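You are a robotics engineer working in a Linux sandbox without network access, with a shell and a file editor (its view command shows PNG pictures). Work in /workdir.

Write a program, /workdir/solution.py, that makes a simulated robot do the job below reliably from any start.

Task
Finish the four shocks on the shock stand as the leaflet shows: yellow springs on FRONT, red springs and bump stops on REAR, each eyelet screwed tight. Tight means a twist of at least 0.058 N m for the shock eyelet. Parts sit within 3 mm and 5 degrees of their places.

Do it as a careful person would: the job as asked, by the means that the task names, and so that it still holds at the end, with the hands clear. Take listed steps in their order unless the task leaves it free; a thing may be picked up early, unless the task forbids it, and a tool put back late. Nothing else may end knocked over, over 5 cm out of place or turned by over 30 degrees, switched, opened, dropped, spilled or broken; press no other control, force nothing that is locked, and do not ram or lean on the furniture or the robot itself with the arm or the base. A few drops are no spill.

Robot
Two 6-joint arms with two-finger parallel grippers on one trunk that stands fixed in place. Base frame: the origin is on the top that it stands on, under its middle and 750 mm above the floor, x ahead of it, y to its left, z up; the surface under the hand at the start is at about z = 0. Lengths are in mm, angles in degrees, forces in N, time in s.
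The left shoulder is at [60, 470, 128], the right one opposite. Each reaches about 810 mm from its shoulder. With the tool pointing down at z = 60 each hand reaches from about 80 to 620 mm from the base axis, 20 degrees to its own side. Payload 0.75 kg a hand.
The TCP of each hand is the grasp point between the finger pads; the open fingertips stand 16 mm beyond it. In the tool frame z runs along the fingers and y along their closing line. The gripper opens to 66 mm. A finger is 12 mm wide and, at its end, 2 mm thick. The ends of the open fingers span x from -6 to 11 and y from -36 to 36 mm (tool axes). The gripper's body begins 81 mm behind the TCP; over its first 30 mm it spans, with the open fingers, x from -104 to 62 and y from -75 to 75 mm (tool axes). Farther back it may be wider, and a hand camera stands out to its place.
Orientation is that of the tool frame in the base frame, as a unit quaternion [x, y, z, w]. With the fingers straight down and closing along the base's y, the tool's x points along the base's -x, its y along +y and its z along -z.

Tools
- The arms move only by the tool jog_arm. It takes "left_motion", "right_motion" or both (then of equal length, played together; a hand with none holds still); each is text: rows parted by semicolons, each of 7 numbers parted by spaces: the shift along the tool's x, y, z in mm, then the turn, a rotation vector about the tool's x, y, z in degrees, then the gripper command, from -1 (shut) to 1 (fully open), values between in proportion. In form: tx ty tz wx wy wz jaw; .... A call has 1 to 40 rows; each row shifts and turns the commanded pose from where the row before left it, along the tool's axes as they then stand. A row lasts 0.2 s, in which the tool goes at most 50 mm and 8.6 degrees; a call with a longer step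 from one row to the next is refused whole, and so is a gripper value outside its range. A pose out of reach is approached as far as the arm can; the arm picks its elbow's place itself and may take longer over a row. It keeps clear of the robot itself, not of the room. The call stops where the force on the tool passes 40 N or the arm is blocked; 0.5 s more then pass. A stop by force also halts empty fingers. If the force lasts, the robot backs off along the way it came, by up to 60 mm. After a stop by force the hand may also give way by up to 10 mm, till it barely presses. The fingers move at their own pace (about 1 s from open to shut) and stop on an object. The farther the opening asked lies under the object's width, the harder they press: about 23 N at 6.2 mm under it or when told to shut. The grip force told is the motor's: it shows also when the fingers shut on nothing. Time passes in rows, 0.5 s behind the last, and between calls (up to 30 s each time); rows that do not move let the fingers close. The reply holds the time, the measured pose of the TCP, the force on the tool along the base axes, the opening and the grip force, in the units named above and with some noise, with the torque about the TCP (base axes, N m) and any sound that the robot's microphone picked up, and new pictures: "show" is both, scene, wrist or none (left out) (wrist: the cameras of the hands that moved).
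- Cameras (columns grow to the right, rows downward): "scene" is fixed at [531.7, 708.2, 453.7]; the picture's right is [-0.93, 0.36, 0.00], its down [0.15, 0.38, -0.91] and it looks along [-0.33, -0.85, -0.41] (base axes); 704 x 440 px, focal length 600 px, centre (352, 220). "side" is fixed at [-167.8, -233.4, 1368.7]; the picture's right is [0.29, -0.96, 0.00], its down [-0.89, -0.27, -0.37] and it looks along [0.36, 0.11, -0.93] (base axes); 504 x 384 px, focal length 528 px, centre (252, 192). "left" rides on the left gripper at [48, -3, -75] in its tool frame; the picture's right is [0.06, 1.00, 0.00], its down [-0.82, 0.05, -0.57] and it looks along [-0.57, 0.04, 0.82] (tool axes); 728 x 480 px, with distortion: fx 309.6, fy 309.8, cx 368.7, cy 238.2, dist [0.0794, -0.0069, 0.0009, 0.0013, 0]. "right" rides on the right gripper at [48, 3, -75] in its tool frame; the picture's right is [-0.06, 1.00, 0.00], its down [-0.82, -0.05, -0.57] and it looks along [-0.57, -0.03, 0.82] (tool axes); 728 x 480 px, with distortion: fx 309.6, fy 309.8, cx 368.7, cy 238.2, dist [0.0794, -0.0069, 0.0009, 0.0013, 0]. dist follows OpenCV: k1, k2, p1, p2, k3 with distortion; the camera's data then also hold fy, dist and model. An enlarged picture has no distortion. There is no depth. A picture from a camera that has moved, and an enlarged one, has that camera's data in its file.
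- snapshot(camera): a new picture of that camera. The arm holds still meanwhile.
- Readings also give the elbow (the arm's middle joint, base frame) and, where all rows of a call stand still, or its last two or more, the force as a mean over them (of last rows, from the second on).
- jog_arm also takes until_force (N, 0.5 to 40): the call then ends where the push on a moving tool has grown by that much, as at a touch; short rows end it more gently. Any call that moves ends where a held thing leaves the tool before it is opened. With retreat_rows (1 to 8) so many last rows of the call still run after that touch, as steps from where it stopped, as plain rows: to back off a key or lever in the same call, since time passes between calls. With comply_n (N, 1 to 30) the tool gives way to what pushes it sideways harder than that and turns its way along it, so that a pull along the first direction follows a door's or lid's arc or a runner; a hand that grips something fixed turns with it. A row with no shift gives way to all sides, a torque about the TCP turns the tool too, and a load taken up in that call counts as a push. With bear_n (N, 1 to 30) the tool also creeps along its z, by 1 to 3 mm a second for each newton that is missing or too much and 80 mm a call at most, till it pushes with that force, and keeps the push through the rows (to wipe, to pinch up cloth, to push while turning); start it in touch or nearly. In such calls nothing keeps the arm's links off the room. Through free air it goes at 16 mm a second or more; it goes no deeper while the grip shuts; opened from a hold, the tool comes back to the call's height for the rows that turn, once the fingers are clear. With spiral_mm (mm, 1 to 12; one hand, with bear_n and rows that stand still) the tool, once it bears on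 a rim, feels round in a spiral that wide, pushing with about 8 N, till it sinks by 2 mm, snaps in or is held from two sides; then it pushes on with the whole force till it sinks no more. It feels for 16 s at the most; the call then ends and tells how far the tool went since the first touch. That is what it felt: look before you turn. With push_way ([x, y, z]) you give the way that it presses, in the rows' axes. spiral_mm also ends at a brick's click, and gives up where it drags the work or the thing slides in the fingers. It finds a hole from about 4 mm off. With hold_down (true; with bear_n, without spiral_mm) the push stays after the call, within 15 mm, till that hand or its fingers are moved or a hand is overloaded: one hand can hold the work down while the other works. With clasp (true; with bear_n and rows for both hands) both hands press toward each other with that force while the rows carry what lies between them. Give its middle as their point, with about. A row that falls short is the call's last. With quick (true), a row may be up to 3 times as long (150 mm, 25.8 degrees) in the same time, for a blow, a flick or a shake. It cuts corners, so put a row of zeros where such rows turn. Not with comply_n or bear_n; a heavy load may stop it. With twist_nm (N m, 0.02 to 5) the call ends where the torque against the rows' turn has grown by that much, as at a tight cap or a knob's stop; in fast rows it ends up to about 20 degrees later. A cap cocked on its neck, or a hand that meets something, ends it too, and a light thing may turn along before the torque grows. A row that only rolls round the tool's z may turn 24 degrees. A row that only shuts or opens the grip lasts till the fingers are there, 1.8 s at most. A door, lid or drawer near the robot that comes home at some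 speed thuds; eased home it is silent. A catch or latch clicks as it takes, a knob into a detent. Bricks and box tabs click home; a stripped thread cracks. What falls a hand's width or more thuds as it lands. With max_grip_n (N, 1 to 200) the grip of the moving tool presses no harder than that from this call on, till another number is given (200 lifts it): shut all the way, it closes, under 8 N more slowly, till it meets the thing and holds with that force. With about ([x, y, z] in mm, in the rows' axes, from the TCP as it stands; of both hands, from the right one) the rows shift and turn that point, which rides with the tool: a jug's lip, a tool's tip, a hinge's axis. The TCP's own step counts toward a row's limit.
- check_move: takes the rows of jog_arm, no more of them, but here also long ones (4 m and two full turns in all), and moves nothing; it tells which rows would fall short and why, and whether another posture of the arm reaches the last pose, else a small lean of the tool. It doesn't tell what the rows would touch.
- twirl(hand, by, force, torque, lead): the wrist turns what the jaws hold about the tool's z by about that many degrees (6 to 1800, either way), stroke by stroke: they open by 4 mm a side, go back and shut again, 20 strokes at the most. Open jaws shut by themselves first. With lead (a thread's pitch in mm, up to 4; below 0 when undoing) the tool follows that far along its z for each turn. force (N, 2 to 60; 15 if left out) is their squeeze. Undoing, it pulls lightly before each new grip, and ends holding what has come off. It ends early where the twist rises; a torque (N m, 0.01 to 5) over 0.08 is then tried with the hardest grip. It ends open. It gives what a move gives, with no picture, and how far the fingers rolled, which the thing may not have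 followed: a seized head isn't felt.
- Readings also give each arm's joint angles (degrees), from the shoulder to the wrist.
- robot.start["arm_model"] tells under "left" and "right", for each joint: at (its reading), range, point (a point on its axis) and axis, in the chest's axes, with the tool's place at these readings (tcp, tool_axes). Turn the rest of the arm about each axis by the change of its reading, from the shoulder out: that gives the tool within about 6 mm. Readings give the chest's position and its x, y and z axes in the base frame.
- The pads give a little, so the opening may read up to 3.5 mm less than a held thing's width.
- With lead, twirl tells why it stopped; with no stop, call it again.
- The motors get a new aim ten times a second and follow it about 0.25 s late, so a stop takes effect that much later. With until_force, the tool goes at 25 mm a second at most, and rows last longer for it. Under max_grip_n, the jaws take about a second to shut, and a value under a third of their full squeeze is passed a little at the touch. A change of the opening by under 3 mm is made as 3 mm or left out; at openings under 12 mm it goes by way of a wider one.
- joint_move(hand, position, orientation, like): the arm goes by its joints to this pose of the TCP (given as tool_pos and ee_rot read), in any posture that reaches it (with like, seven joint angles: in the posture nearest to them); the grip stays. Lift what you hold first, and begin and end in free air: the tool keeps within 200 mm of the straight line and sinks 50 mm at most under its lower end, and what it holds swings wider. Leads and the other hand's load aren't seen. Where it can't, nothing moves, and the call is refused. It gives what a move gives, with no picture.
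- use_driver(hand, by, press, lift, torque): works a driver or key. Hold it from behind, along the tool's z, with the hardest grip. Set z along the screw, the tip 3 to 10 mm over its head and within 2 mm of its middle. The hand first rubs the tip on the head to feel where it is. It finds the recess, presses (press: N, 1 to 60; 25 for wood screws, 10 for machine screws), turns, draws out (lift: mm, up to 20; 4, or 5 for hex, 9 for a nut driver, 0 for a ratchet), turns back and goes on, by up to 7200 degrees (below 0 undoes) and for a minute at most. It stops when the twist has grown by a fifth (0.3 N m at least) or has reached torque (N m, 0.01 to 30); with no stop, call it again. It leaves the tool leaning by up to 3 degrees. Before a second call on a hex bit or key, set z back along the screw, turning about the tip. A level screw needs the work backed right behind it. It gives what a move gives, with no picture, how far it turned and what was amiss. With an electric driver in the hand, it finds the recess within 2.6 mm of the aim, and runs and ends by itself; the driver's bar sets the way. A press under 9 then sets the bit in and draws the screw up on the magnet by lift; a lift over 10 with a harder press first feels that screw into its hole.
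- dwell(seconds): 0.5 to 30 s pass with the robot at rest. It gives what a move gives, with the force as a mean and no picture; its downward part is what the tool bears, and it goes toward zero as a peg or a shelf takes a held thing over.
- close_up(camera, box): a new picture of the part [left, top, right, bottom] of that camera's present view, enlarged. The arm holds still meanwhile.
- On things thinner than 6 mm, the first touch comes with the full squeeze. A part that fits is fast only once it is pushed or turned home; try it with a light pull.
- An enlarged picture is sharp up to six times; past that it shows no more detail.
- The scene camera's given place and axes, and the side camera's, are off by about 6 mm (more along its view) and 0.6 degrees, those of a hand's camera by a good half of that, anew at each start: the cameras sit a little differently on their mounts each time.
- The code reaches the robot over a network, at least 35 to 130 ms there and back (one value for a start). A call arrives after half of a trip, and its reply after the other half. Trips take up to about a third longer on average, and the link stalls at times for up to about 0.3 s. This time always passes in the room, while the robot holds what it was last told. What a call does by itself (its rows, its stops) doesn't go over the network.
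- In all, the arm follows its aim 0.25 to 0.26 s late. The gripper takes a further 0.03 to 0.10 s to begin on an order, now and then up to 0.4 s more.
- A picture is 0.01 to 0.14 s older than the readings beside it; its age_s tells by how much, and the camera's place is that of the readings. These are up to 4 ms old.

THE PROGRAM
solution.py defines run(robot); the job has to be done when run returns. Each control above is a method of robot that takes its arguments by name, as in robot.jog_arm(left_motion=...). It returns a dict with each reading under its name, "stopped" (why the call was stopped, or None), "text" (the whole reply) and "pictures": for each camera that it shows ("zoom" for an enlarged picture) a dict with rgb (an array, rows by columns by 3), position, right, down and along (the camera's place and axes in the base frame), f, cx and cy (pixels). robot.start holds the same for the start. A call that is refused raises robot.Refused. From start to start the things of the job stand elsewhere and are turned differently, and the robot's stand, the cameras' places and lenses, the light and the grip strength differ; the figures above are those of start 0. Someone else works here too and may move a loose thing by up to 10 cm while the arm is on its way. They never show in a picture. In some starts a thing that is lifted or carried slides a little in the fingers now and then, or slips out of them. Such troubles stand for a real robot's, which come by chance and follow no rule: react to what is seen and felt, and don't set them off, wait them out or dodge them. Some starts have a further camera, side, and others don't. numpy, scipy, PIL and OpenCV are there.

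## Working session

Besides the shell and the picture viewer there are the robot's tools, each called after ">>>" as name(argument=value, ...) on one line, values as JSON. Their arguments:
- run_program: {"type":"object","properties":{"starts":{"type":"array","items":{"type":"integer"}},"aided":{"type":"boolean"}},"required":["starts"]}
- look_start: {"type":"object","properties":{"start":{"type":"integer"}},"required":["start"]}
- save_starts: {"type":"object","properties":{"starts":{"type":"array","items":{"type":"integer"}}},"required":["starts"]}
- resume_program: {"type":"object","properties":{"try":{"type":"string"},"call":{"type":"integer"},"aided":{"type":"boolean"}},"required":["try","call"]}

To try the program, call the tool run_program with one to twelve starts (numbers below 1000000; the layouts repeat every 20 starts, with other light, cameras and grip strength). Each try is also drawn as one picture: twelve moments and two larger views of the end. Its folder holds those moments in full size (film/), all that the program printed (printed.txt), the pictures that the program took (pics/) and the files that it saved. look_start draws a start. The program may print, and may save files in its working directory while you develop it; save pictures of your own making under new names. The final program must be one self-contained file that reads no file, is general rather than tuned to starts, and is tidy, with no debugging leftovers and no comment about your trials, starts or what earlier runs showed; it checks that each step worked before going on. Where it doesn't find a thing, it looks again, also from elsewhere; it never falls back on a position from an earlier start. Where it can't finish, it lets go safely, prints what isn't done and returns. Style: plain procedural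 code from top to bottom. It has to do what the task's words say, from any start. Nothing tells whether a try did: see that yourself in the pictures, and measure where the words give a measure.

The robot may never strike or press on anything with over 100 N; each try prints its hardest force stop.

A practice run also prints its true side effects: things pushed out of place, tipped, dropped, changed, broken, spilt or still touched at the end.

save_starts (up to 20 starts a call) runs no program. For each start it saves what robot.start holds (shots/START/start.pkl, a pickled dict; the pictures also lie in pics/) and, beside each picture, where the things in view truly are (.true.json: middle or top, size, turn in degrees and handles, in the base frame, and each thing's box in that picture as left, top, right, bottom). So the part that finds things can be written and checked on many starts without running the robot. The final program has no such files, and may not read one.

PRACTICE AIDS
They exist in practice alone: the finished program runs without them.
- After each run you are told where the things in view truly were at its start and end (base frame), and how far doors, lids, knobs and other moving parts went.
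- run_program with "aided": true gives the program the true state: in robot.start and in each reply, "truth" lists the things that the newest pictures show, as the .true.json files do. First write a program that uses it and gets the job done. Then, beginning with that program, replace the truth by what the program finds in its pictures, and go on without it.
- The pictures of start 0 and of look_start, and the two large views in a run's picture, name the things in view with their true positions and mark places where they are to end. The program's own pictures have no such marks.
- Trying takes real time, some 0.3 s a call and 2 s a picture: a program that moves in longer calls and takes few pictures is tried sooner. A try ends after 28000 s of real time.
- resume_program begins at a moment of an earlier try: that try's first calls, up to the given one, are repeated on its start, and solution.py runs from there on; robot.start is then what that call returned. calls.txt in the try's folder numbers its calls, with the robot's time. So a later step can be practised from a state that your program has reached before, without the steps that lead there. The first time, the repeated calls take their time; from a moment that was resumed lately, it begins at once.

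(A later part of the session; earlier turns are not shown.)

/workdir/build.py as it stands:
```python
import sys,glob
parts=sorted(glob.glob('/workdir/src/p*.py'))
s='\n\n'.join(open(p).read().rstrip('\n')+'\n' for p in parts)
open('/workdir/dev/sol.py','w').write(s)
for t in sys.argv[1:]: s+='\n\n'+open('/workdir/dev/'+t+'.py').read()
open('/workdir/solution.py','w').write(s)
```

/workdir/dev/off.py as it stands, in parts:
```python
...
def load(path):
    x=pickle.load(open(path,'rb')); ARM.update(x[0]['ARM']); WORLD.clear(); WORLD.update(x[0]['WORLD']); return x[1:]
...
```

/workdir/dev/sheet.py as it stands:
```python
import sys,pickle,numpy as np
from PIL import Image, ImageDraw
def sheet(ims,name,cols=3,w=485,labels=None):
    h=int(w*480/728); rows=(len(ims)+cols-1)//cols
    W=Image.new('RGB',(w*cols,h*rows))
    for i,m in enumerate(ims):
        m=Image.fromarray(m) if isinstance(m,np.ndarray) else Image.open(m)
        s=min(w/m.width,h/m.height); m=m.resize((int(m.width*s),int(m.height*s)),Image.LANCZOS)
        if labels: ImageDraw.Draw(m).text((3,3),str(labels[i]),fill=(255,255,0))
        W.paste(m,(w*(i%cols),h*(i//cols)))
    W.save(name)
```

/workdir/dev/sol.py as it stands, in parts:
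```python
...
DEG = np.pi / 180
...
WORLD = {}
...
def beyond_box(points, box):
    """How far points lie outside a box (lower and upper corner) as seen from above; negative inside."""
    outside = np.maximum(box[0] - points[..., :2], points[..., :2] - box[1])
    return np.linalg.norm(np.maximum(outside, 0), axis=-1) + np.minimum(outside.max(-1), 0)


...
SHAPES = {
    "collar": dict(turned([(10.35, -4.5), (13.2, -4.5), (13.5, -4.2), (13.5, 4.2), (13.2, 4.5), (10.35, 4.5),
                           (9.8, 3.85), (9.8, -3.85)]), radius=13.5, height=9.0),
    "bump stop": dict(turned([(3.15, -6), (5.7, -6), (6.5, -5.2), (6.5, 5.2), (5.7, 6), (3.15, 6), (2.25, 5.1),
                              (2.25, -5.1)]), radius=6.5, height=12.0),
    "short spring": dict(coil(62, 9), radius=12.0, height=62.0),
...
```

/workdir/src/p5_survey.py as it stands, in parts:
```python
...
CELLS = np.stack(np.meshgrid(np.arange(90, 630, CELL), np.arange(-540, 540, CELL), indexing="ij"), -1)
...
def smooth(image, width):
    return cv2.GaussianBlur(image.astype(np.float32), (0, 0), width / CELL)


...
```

```bash
cd /workdir && cat >> src/p5_survey.py <<'E'


def oddity(image):
    """How a mosaic differs from its surroundings, taken along the nearest edge of the board."""
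    usual = [np.median([np.roll(image, cells, axis) for cells in range(-32, 33, 4)], 0) for axis in (0, 1)]
    outside = np.maximum(WORLD["board"][0] - CELLS, CELLS - WORLD["board"][1])
    return image - np.where(outside[..., :1] < outside[..., 1:], *usual)


def likeness(low, high):
    """For each kind of part, a map of how much the mosaics at two heights look like it."""
    def near(values, middle, width):
        return np.exp(-0.5 * ((values - middle) / width) ** 2)

    def tint(image):
        return image[..., 0] - image[..., 1], image[..., 1] - image[..., 2]

    def warm(image, odd, hue, width, floor):
        red, yellow = tint(smooth(image, 1.5))
        return np.clip(np.minimum(red + yellow - floor, 2 * sum(tint(odd))), 0, 0.6) * near(np.arctan2(yellow, red), hue * DEG, width * DEG)

    def white(image, odd):
        red, yellow = tint(smooth(image, 1.5))
        return np.clip(odd.mean(2), 0, 0.3) * near(red, 0.11, 0.06) * near(yellow, 0.05, 0.06) * (image.mean(2) > -0.1)

    odd_low, odd_high = oddity(low), oddity(high)
    red, yellow = tint(smooth(low, 1.5))
    dark = np.clip(np.abs(odd_low).max(2) * 1.5, 0, 0.5) * near(red, 0.08, 0.06) * near(yellow, 0.02, 0.08)
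    return {"collar": smooth(warm(low, odd_low, 54, 6, 0.45), 7) * 3,
            "bump stop": smooth(np.clip(-red, 0, 0.4), 4) * 3,
            "short spring": smooth(warm(low, odd_low, 70, 6, 0.3) + warm(high, odd_high, 70, 6, 0.2), 6) * 2,
            "long spring": smooth(warm(low, odd_low, 10, 14, 0.3) + warm(high, odd_high, 10, 14, 0.2), 6) * 2,
            "cup": smooth(dark * np.clip(-4 * low.mean(2) - 0.8, 0, 1), 6) * 3,
            "eyelet": smooth(np.maximum(white(low, odd_low), white(high, odd_high)), 4) * 6}


def spots(values, size, count):
    """The strongest spots of a map, with their middles."""
    values, found = values.copy(), []
    for _ in range(count):
        top = np.unravel_index(values.argmax(), values.shape)
        distance = np.linalg.norm(CELLS - CELLS[top], axis=2)
        weight = np.maximum(values - 0.6 * values[top], 0) * (distance < size) + 1e-12
        found.append((values[top], np.tensordot(weight, CELLS) / weight.sum()))
        values[distance < size + 4] = 0
    return found
E
python3 build.py; cat > dev/t23.py <<'E'
from off import *
cv2.setNumThreads(1)
NEED={'collar':4,'bump stop':2,'short spring':2,'long spring':2,'cup':4,'eyelet':4}; S={k:[] for k in NEED}
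for n in range(20,40):
    b,M,T,c=pickle.load(open('/workdir/v/m%d.pkl'%n,'rb')); WORLD['board']=b
    T=[t for t in T]
    for d in (-276,276):
        for x in (0,):
            if not any(t[0]=='eyelet' and np.linalg.norm(t[1][:2]-c-[x,d])<30 for t in T): T.append(('eyelet',np.r_[c+[x,d],30],0))
    L=likeness(M[0],M[1]); far=np.maximum(beyond_box(CELLS,b)-45,0); free=(beyond_box(CELLS,(c-[42,126],c+[42,126]))>0)/(1+(far/25)**2)**.7
    for k in NEED:
        tr=[t[1][:2] for t in T if t[0]==k]; sp=spots(L[k]*free,SHAPES[k]['radius']+SHAPES[k]['height']/4+5,NEED[k]+4)
        d=[min(np.linalg.norm(p-t) for t in tr) for s,p in sp]; good=[(s,e) for (s,p),e in zip(sp,d) if e<12]; bad=[(s,p-c) for (s,p),e in zip(sp,d) if e>=12]
        lo=min(g[0] for g in good) if len(good)>=len(tr) else 0; S[k].append((lo,bad[0][0],max(g[1] for g in good)))
        if lo<1.5*bad[0][0] or S[k][-1][2]>6: print(n,k,np.array(good).T.round(2).tolist(),'false',[(round(float(s),2),p.round().tolist()) for s,p in bad[:2]])
for k in S: a=np.array(S[k]); print(k,'lowest true %.2f median %.2f, highest false %.2f, worst err %.1f'%(a[:,0].min(),np.median(a[:,0]),a[:,1].max(),a[:,2].max()))
E
time python3 dev/t23.py
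```

```text
20 collar [[0.94, 0.9, 0.57, 0.55], [1.83, 0.77, 1.34, 1.67]] false [(0.5, [147.0, -315.0]), (0.45, [-158.0, -246.0])]
20 cup [[1.38, 1.37, 1.25, 1.03], [1.36, 0.65, 1.75, 2.58]] false [(0.83, [-155.0, 182.0]), (0.46, [34.0, 172.0])]
20 eyelet [[1.08, 1.07, 0.8, 0.76], [0.93, 0.85, 0.25, 0.23]] false [(1.58, [195.0, -203.0]), (0.99, [193.0, 27.0])]
21 collar [[0.84, 0.63, 0.55, 0.33], [3.08, 1.92, 4.92, 2.07]] false [(0.46, [75.0, 219.0]), (0.39, [76.0, -160.0])]
21 short spring [[1.35, 1.06], [3.13, 6.55]] false [(0.32, [174.0, 194.0]), (0.13, [-117.0, 204.0])]
21 cup [[1.23, 1.23, 1.13, 0.69], [2.64, 1.12, 0.97, 6.16]] false [(0.49, [-151.0, 43.0]), (0.4, [-119.0, 198.0])]
21 eyelet [[1.43, 0.99, 0.91], [0.71, 0.79, 0.5]] false [(1.67, [180.0, -139.0]), (1.19, [1.0, -257.0])]
22 collar [[0.82, 0.79, 0.69, 0.32], [1.68, 3.89, 2.32, 2.34]] false [(0.43, [79.0, -334.0]), (0.38, [-132.0, 310.0])]
22 eyelet [[0.87, 0.86, 0.82], [0.64, 0.29, 0.75]] false [(1.7, [188.0, -208.0]), (1.26, [-15.0, -265.0])]
23 collar [[0.8, 0.32, 0.27], [0.63, 4.13, 4.7]] false [(0.41, [-1.0, -353.0]), (0.32, [165.0, 216.0])]
23 eyelet [[0.87, 0.8, 0.67], [0.47, 0.74, 1.11]] false [(1.52, [191.0, -242.0]), (1.15, [-17.0, -270.0])]
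24 collar [[1.15, 0.88, 0.88, 0.67], [0.51, 1.34, 1.01, 1.95]] false [(0.61, [141.0, -308.0]), (0.52, [164.0, -257.0])]
24 cup [[1.29, 1.29, 1.25, 1.2], [0.05, 1.18, 3.29, 0.68]] false [(0.95, [-156.0, 273.0]), (0.64, [-137.0, 321.0])]
24 eyelet [[0.95, 0.84, 0.8], [0.45, 1.17, 0.89]] false [(1.64, [183.0, -160.0]), (1.15, [-3.0, -289.0])]
25 collar [[1.28, 0.81, 0.63, 0.46], [1.39, 1.25, 3.25, 1.83]] false [(0.35, [30.0, -376.0]), (0.21, [-138.0, 235.0])]
25 cup [[1.24, 1.23, 1.13, 0.7], [1.12, 0.97, 1.33, 9.21]] false [(0.44, [-43.0, 322.0]), (0.43, [15.0, 128.0])]
25 eyelet [[1.18, 1.04, 0.89], [1.87, 1.37, 0.5]] false [(1.36, [202.0, -131.0]), (1.22, [14.0, -285.0])]
26 collar [[1.24, 0.74, 0.48, 0.28], [1.88, 1.3, 2.05, 1.84]] false [(0.32, [-144.0, 314.0]), (0.25, [-11.0, -170.0])]
26 eyelet [[1.39, 0.97, 0.94, 0.94], [2.01, 0.93, 1.33, 0.32]] false [(1.51, [196.0, -173.0]), (0.69, [189.0, 42.0])]
27 collar [[1.36, 1.01, 0.72, 0.43], [2.03, 2.26, 10.1, 2.9]] false [(0.3, [8.0, -288.0]), (0.18, [-132.0, 159.0])]
27 cup [[1.32, 1.3, 1.25, 0.89], [0.78, 2.16, 0.31, 3.76]] false [(0.65, [-157.0, 248.0]), (0.53, [9.0, -300.0])]
27 eyelet [[0.72, 0.71], [1.84, 0.8]] false [(1.27, [203.0, -170.0]), (1.24, [-8.0, -260.0])]
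28 collar [[1.14, 0.85, 0.8, 0.49], [1.91, 3.67, 2.25, 4.9]] false [(0.36, [-153.0, 237.0]), (0.29, [-120.0, -383.0])]
28 eyelet [[1.06, 1.01, 0.99, 0.85], [0.14, 1.62, 0.82, 0.67]] false [(1.63, [183.0, -164.0]), (1.01, [191.0, 58.0])]
29 collar [[0.87, 0.84, 0.22], [2.55, 2.16, 4.14]] false [(0.43, [110.0, -328.0]), (0.42, [145.0, -260.0])]
29 eyelet [[1.04, 0.98, 0.95, 0.94], [0.73, 0.56, 0.18, 1.32]] false [(1.64, [194.0, -177.0]), (0.83, [216.0, 216.0])]
30 collar [[0.85, 0.75, 0.49, 0.38], [0.49, 1.42, 0.79, 3.53]] false [(0.48, [12.0, -332.0]), (0.35, [-154.0, -109.0])]
30 eyelet [[0.97, 0.95, 0.92], [0.67, 1.08, 0.12]] false [(1.66, [190.0, -182.0]), (1.3, [17.0, -273.0])]
31 collar [[0.84, 0.78, 0.73, 0.68], [2.14, 1.5, 1.8, 0.4]] false [(0.52, [152.0, -319.0]), (0.38, [157.0, 217.0])]
31 eyelet [[1.42, 1.14, 1.0, 0.92], [2.16, 0.46, 1.06, 0.65]] false [(1.6, [192.0, -195.0]), (0.84, [213.0, -185.0])]
32 collar [[0.94, 0.88, 0.72, 0.6], [9.96, 1.08, 1.3, 1.09]] false [(0.55, [125.0, -269.0]), (0.45, [-195.0, -276.0])]
32 cup [[1.32, 1.28, 1.24, 0.68], [0.9, 0.91, 2.04, 8.73]] false [(0.65, [105.0, -225.0]), (0.5, [-147.0, 244.0])]
32 eyelet [[1.42, 1.01, 0.96, 0.87], [0.64, 0.53, 1.0, 1.62]] false [(1.62, [192.0, -163.0]), (0.99, [215.0, -160.0])]
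33 cup [[1.35, 1.28, 1.23, 1.0], [1.86, 1.68, 1.93, 10.49]] false [(0.51, [91.0, 88.0]), (0.44, [100.0, -226.0])]
33 eyelet [[1.2, 0.94, 0.9, 0.86], [0.98, 0.92, 0.6, 1.22]] false [(1.57, [197.0, -254.0]), (0.93, [193.0, 124.0])]
34 collar [[0.98, 0.78, 0.32], [2.44, 3.19, 1.72]] false [(0.42, [-157.0, -300.0]), (0.36, [156.0, 219.0])]
34 eyelet [[1.03, 0.95, 0.94, 0.84], [3.48, 1.44, 0.98, 0.74]] false [(1.27, [203.0, -134.0]), (0.6, [230.0, -145.0])]
35 collar [[0.82, 0.78, 0.68, 0.51], [1.03, 1.98, 0.78, 1.88]] false [(0.44, [32.0, -333.0]), (0.41, [-3.0, -354.0])]
35 eyelet [[1.4, 1.02, 0.97, 0.84], [1.13, 0.27, 0.53, 0.59]] false [(1.6, [193.0, -188.0]), (1.11, [193.0, 202.0])]
36 collar [[1.12, 0.41, 0.37, 0.35], [1.88, 1.23, 3.23, 1.44]] false [(0.25, [-128.0, 10.0]), (0.24, [-107.0, 163.0])]
36 eyelet [[0.97, 0.95, 0.91, 0.86], [0.27, 0.72, 0.44, 1.17]] false [(1.28, [204.0, -247.0]), (0.68, [227.0, -245.0])]
37 collar [[0.85, 0.85, 0.82, 0.36], [3.16, 2.85, 2.49, 6.66]] false [(0.45, [-147.0, -178.0]), (0.4, [83.0, 212.0])]
37 eyelet [[0.94, 0.93, 0.91], [0.45, 1.38, 1.62]] false [(1.62, [188.0, -146.0]), (1.18, [16.0, -276.0])]
38 collar [[1.05, 0.82, 0.47, 0.32], [3.35, 0.87, 2.3, 6.13]] false [(0.4, [-0.0, -366.0]), (0.36, [169.0, 241.0])]
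38 cup [[1.4, 1.31, 1.18], [2.21, 1.54, 2.13]] false [(1.08, [-166.0, 7.0]), (0.74, [103.0, -226.0])]
38 eyelet [[1.2, 0.84, 0.8], [0.69, 1.02, 0.87]] false [(1.29, [201.0, -216.0]), (1.23, [11.0, -287.0])]
39 collar [[0.86, 0.86, 0.77, 0.56], [1.29, 9.49, 3.49, 1.55]] false [(0.5, [-95.0, -355.0]), (0.45, [165.0, -250.0])]
39 eyelet [[1.3, 0.99, 0.98], [0.94, 0.73, 0.96]] false [(1.45, [196.0, -212.0]), (1.42, [16.0, 288.0])]
collar lowest true 0.00 median 0.41, highest false 0.61, worst err 10.1
bump stop lowest true 0.86 median 0.99, highest false 0.25, worst err 2.9
short spring lowest true 1.06 median 1.45, highest false 0.37, worst err 6.6
long spring lowest true 1.19 median 1.49, highest false 0.35, worst err 4.2
cup lowest true 0.00 median 1.10, highest false 1.08, worst err 10.5
eyelet lowest true 0.00 median 0.38, highest false 1.70, worst err 3.5
real	0m20.170s
user	0m25.516s
sys	0m1.760s
```

```bash
cd /workdir && ls && wc -l src/*.py && cat build.py && cat src/p0_head.py src/p1_arm.py
```

```text
build.py
dev
pics
runs
shots
solution.py
src
start0
v
   86 src/p0_head.py
  255 src/p1_arm.py
  251 src/p2_grid.py
  161 src/p3_room.py
  176 src/p4_shapes.py
   88 src/p5_survey.py
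 1017 total
import sys,glob
parts=sorted(glob.glob('/workdir/src/p*.py'))
s='\n\n'.join(open(p).read().rstrip('\n')+'\n' for p in parts)
open('/workdir/dev/sol.py','w').write(s)
for t in sys.argv[1:]: s+='\n\n'+open('/workdir/dev/'+t+'.py').read()
open('/workdir/solution.py','w').write(s)
"""Finishes the four shocks on the shock stand.

Lengths are in mm, angles in radians unless a name says otherwise, and poses are 4 x 4 matrices.
The world frame is that of the grid on the cutting mat, which lies close to the base frame.
"""
import cv2
import numpy as np
from scipy.optimize import least_squares
from scipy.spatial.transform import Rotation

DEG = np.pi / 180
HANDS = ("left", "right")
SIDE = {"left": 1, "right": -1}
X, Y, Z = np.eye(3)

MAT_Z = 16.0
STAND_Z = 34.0

ARM = {}
WORLD = {}


class Trouble(Exception):
    """A step cannot be carried out."""


# ---------------------------------------------------------------- geometry

def rot(vector):
    return cv2.Rodrigues(np.asarray(vector, float))[0]


def rotvec(matrix):
    return Rotation.from_matrix(matrix).as_rotvec()


def pose(rotation, position):
    result = np.eye(4)
    result[:3, :3], result[:3, 3] = rotation, position
    return result


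def shift(vector):
    return pose(np.eye(3), vector)


def lifted(frame, height):
    return shift(Z * height) @ frame


def turn_about(point, vector):
    rotation = rot(vector)
    return pose(rotation, point - rotation @ point)


def inverse(frame):
    return pose(frame[:3, :3].T, -frame[:3, :3].T @ frame[:3, 3])


def apply(frame, points):
    return np.asarray(points) @ frame[:3, :3].T + frame[:3, 3]


def unit(vector):
    return vector / np.maximum(np.linalg.norm(vector, axis=-1, keepdims=True), 1e-9)


def wrap(angle, period=2 * np.pi):
    return (angle + period / 2) % period - period / 2


def align(start, end):
    """The shortest rotation that takes one direction to another."""
    axis = np.cross(start, end)
    if np.linalg.norm(axis) < 1e-9:
        return np.eye(3) if start @ end > 0 else rot(unit(np.cross(start, [0.6, 0.8, 0.1])) * np.pi)
    return rot(unit(axis) * np.arctan2(np.linalg.norm(axis), start @ end))


def downward(yaw, pitch=0.0):
    """A tool orientation with a level closing line. A positive pitch lifts the camera's side."""
    return rot(Z * yaw) @ np.diag([-1.0, 1.0, -1.0]) @ rot(Y * pitch)


def heading(frame):
    return np.arctan2(-frame[0, 1], frame[1, 1])
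# ---------------------------------------------------------------- the arms

HAND_TO_TOOL = np.array([[0.0, 0, 1], [0, 1, 0], [-1, 0, 0]])
FRICTION = np.array([0.3, 0.5, 0.4, 0.15, 0.1, 0.3]) * DEG
SAG = np.array([0.0, 0.9, 0.55, 0.0, 0.15, 0.1]) * DEG
LOWEST_ANGLES = np.array([-73, -112, 13, -150, 15, -170]) * DEG
HIGHEST_ANGLES = np.array([73, 40, 132, 150, 122, 170]) * DEG
CALIBRATION_SPREAD = np.r_[[2.5 * DEG] * 6, [4.0] * 3, [0.4 * DEG] * 3, [6.0, 6.0, 3.0], [0.2 * DEG] * 3]
FULL_GAP = 66.0


def set_up_arms(robot):
    start = robot.start
    for hand in HANDS:
        model = start["arm_model"][hand]
        points = np.array([model["point"][1], model["point"][3], model["point"][5], model["tcp"]])
        ARM[hand] = {"shoulder": points[0] + start["chest position"],
                     "links": np.linalg.norm(np.diff(points, axis=0), axis=1),
                     "errors": np.zeros(18), "foot": np.eye(4), "sightings": [], "residual": None,
                     "sag": SAG.copy(), "bias": np.zeros(6), "passes": 0, "in step": False,
                     "opening": FULL_GAP, "held": None}
    take_readings(start)
    for hand in HANDS:
        ARM[hand]["aim"] = ARM[hand]["read"]
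        ARM[hand]["mount"] = inverse(ARM[hand]["read"]) @ camera_as_read(start["pictures"][hand])


def take_readings(reply):
    for hand in HANDS:
        if hand + "_tool_pos" in reply:
            rotation = Rotation.from_quat(reply[hand + "_ee_rot"]).as_matrix()
            ARM[hand].update(read=pose(rotation, reply[hand + "_tool_pos"]), gap=reply[hand + "_finger_gap"],
                             force=np.array(reply[hand + "_ft_force"]), twist=reply[hand + "_torque"][2])
    return reply


def camera_as_read(picture):
    axes = np.array([picture["right"], picture["down"], picture["along"]]).T
    return pose(Rotation.from_matrix(axes).as_matrix(), picture["position"])


def joints(hand, tool):
    """Pan, lift, elbow bend, forearm roll, wrist pitch and spin for a pose of the tool."""
    upper, fore, palm = ARM[hand]["links"]
    wrist = tool[:3, 3] - palm * tool[:3, 2] - ARM[hand]["shoulder"]
    pan = np.arctan2(wrist[1], wrist[0])
    bend = np.arccos(min((wrist @ wrist - upper ** 2 - fore ** 2) / (2 * upper * fore), 1.0))
    lift = -np.arctan2(wrist[2], np.hypot(*wrist[:2])) - np.arctan2(fore * np.sin(bend), upper + fore * np.cos(bend))
    rest = (rot(Z * pan) @ rot(Y * (lift + bend))).T @ tool[:3, :3] @ HAND_TO_TOOL.T
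    return np.array([pan, lift, bend, np.arctan2(rest[1, 0], -rest[2, 0]),
                     np.arctan2(np.hypot(*rest[0, 1:]), rest[0, 0]), np.arctan2(rest[0, 1], rest[0, 2])])


def linkage(hand, angles):
    """A point on each joint's axis, the axes, and the pose of the tool."""
    upper, fore, palm = ARM[hand]["links"]
    point, rotation, points, axes = ARM[hand]["shoulder"], np.eye(3), [], []
    for axis, angle, length in zip((Z, Y, Y, X, Y, X), angles, (0, upper, fore, 0, 0, palm)):
        points.append(point)
        axes.append(rotation @ axis)
        rotation = rotation @ rot(axis * angle)
        point = point + length * rotation[:, 0]
    return np.array(points), np.array(axes), pose(rotation @ HAND_TO_TOOL, point)


def arm_foot(hand, errors):
    return shift(errors[12:15]) @ turn_about(ARM[hand]["shoulder"], errors[15:18])


def camera_mount(hand, errors=None):
    errors = ARM[hand]["errors"] if errors is None else errors
    return ARM[hand]["mount"] @ pose(rot(errors[9:12]), errors[6:9])


def with_residual(hand, tool, sign):
    """Near the last picture, adds or takes off what the arm's model could not explain in that picture."""
    if ARM[hand]["residual"] is None:
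        return tool
    seen_at, move, turn = ARM[hand]["residual"]
    apart = np.linalg.norm(tool[:3, 3] - seen_at[:3, 3]) + 150 * np.linalg.norm(tool[:3, :3] - seen_at[:3, :3])
    weight = sign * np.exp(-(apart / 120) ** 2)
    return pose(rot(turn * weight) @ tool[:3, :3], tool[:3, 3] + move * weight)


def tool_at(hand, angles):
    """The true pose of the tool when the joints read these angles."""
    arm = ARM[hand]
    return with_residual(hand, arm["foot"] @ linkage(hand, angles + arm["errors"][:6])[2], 1)


def true_tool(hand):
    return tool_at(hand, joints(hand, ARM[hand]["read"]))


def angles_for(hand, tool):
    """What the joints read when the tool truly has this pose."""
    arm = ARM[hand]
    return joints(hand, inverse(arm["foot"]) @ with_residual(hand, tool, -1)) - arm["errors"][:6]


def reach_margin(hand, tool):
    """The angle that the joint nearest to its limit has left."""
    angles = angles_for(hand, tool)
    return min(np.min(angles - LOWEST_ANGLES), np.min(HIGHEST_ANGLES - angles))


def leaned(hand, tool, pivot=None):
    """The pose, leaned toward the shoulder about a point as far as reaching it requires."""
    pivot = tool[:3, 3] if pivot is None else pivot
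    axis = unit(np.cross(pivot - ARM[hand]["shoulder"], Z))
    for lean in np.r_[np.arange(0, 6, 0.25), np.arange(6, 45)] * DEG:
        result = turn_about(pivot, axis * lean) @ tool
        angles = angles_for(hand, result)
        if angles[2] > LOWEST_ANGLES[2] and angles[4] < HIGHEST_ANGLES[4]:
            return result
    return tool


def calibrate(hand, read, camera, covariance):
    """Fits the offsets of joints, camera and foot to all places at which the camera has seen itself."""
    arm = ARM[hand]
    certainty = np.linalg.inv(2 * covariance + np.diag(np.r_[[0.2] * 3, [0.04 * DEG] * 3] ** 2))
    arm["sightings"] = arm["sightings"][:9] + arm["sightings"][9:][-24:] + [(joints(hand, read), camera, certainty)]
    errors = arm["errors"]
    for _ in range(3 if len(arm["sightings"]) < 6 else 1):
        normal, pull = np.diag(CALIBRATION_SPREAD ** -2), -errors * CALIBRATION_SPREAD ** -2
        foot, mount = arm_foot(hand, errors), camera_mount(hand, errors)
        for angles, seen, weight in arm["sightings"]:
            points, axes, tool = linkage(hand, angles + errors[:6])
            points, expected = apply(foot, points), foot @ tool @ mount
            place, rotation, zero = expected[:3, 3], expected[:3, :3], np.zeros((3, 3))
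            slope = np.block([[np.cross(axes, place - points).T, rotation, zero, np.eye(3),
                               np.cross(np.eye(3), place - points[0]).T],
                              [axes.T, zero, rotation, zero, np.eye(3)]])
            miss = np.r_[seen[:3, 3] - place, rotvec(seen[:3, :3] @ rotation.T)]
            if len(arm["sightings"]) > 6:
                weight = weight / np.sqrt(1 + miss @ weight @ miss / 12)
            normal += slope.T @ weight @ slope
            pull += slope.T @ weight @ miss
        errors = errors + np.linalg.solve(normal, pull)
    arm.update(errors=errors, foot=arm_foot(hand, errors), residual=None)
    seen, expected = camera @ inverse(camera_mount(hand)), tool_at(hand, joints(hand, read))
    arm["residual"] = (seen, seen[:3, 3] - expected[:3, 3], rotvec(seen[:3, :3] @ expected[:3, :3].T))


def jog(hand, rows, rest=1, **options):
    """Plays rows of shifts and turns (in degrees) with the present opening, and then rows of rest."""
    arm = ARM[hand]
    jaw = 2 * arm["opening"] / FULL_GAP - 1
    rows = [[*row, jaw] for row in list(rows) + [np.zeros(6)] * rest]
    for first in range(0, len(rows), 40):
        text = ";".join(" ".join("%.4f" % value for value in row) for row in rows[first:first + 40])
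        reply = take_readings(WORLD["robot"].jog_arm(**{hand + "_motion": text}, **options))
        if reply["stopped"] or "out of reach" in reply["text"]:
            arm.update({"aim": arm["read"], "in step": False})
            return reply["stopped"] or "the pose is out of reach"
    return None


def play(hand, path, rest=1, **options):
    """Sends the motors' aim through the given joint angles, one row each."""
    rows = []
    for angles in path:
        aim = linkage(hand, np.r_[angles[:2], max(angles[2], 4 * DEG), angles[3:]])[2]
        step = inverse(ARM[hand]["aim"]) @ aim
        turn = rotvec(step[:3, :3])
        count = int(max(np.linalg.norm(step[:3, 3]) / 48, np.linalg.norm(turn) / (8.4 * DEG))) + 1
        rows += [np.r_[rot(turn * i / count).T @ step[:3, 3], turn / DEG] / count for i in range(count)]
        ARM[hand]["aim"] = aim
    stop = jog(hand, rows, rest, **options)
    if stop:
        raise Trouble("the %s arm was stopped: %s" % (hand, stop))


def set_opening(hand, opening, **options):
    ARM[hand]["opening"] = opening
    play(hand, [], **options)


def get_in_step(hand):
    """Gives the arm an aim that is exactly known. The hand has to be in free air."""
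    aim = linkage(hand, joints(hand, ARM[hand]["read"]) - ARM[hand]["sag"])[2]
    try:
        take_readings(WORLD["robot"].joint_move(hand=hand, position=aim[:3, 3].tolist(),
                                                orientation=Rotation.from_matrix(aim[:3, :3]).as_quat().tolist()))
        ARM[hand].update({"aim": aim, "in step": True})
    except WORLD["robot"].Refused as refusal:
        print("The %s arm goes on from its readings: %s" % (hand, refusal))


def follow(hand, legs, pace=36.0, rest=1):
    """Moves along legs, each a list of joint angles, at up to pace mm a row and easing at their ends."""
    arm = ARM[hand]
    last, path = joints(hand, arm["aim"]), []
    for leg in legs:
        corners = np.array([last] + [angles - arm["sag"] for angles in leg])
        tools = np.array([linkage(hand, angles)[2] for angles in corners])
        lengths = np.maximum(np.linalg.norm(np.diff(tools[:, :3, 3], axis=0), axis=1) / pace,
                             np.linalg.norm(np.diff(tools[:, :3, :3], axis=0), axis=(1, 2)) / (11 * DEG))
        way = np.r_[0, np.cumsum(lengths + 1e-6)]
        count = int(1.4 * way[-1]) + 1
        shares = np.arange(1, count + 1) / count
        eased = (shares - 0.4 * np.sin(2 * np.pi * shares) / (2 * np.pi)) * way[-1]
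        path += list(np.array([np.interp(eased, way, column) for column in corners.T]).T)
        last = corners[-1]
    play(hand, path, rest)
    arm.update(bias=np.zeros(6), passes=0)


def descent(hand, tool):
    """How the joints turn for each mm straight down. The shoulder always takes a share, so it does not stick."""
    points, axes, read = linkage(hand, angles_for(hand, tool))
    slope = np.r_[np.cross(axes, read[:3, 3] - points).T, axes.T * 30]
    wanted = np.r_[-Z, 0, 0, 0]
    rates = np.linalg.solve(slope.T @ slope + np.diag([0, 0, 150.0, 0, 0, 0]), slope.T @ wanted)
    if rates[1] < 0.065 * DEG:
        others = [0, 2, 3, 4, 5]
        rates[1] = 0.065 * DEG
        rates[others] = np.linalg.lstsq(slope[:, others], wanted - slope[:, 1] * rates[1], rcond=None)[0]
    return rates


def come_down(hand, tool, run_up=12.0):
    """Comes down on a pose with a run-up in every joint, so that friction leaves the same lag each time."""
    arm = ARM[hand]
    goal, way = angles_for(hand, tool), descent(hand, tool) * run_up
    signs = np.where(np.abs(way) > 0.25 * DEG, np.sign(way), 1)
    extra = signs * np.maximum(1.3 * DEG - np.abs(way), 0)
    end = goal - arm["sag"] - arm["bias"] + FRICTION * signs
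    play(hand, [end - way - extra * share for share in (1, 1, 0.5)]
         + [end - way * share for share in (1, 0.75, 0.5, 0.25, 0)])
    return joints(hand, arm["read"]) - goal


def offset_from(hand, tool):
    return true_tool(hand)[:3, 3] - tool[:3, 3]


def hover(hand, tool, tolerance, passes=4):
    """Comes down on a pose in free air until it is met, and learns how the arm lags there."""
    arm = ARM[hand]
    for _ in range(passes):
        miss = come_down(hand, tool)
        arm["bias"] = arm["bias"] + miss / (arm["passes"] + 1.3)
        arm["passes"] = min(arm["passes"] + 1, 2)
        offset = offset_from(hand, tool)
        if np.hypot(*offset[:2]) < tolerance and abs(offset[2]) < 2.0:
            break


def sink(hand, depth, **options):
    """Moves the aim on straight down, or up if the depth is negative."""
    start, rates = joints(hand, ARM[hand]["aim"]), descent(hand, true_tool(hand))
    count = int(abs(depth) / 3) + 1
    play(hand, [start + rates * depth * (i + 1) / count for i in range(count)], **options)
```

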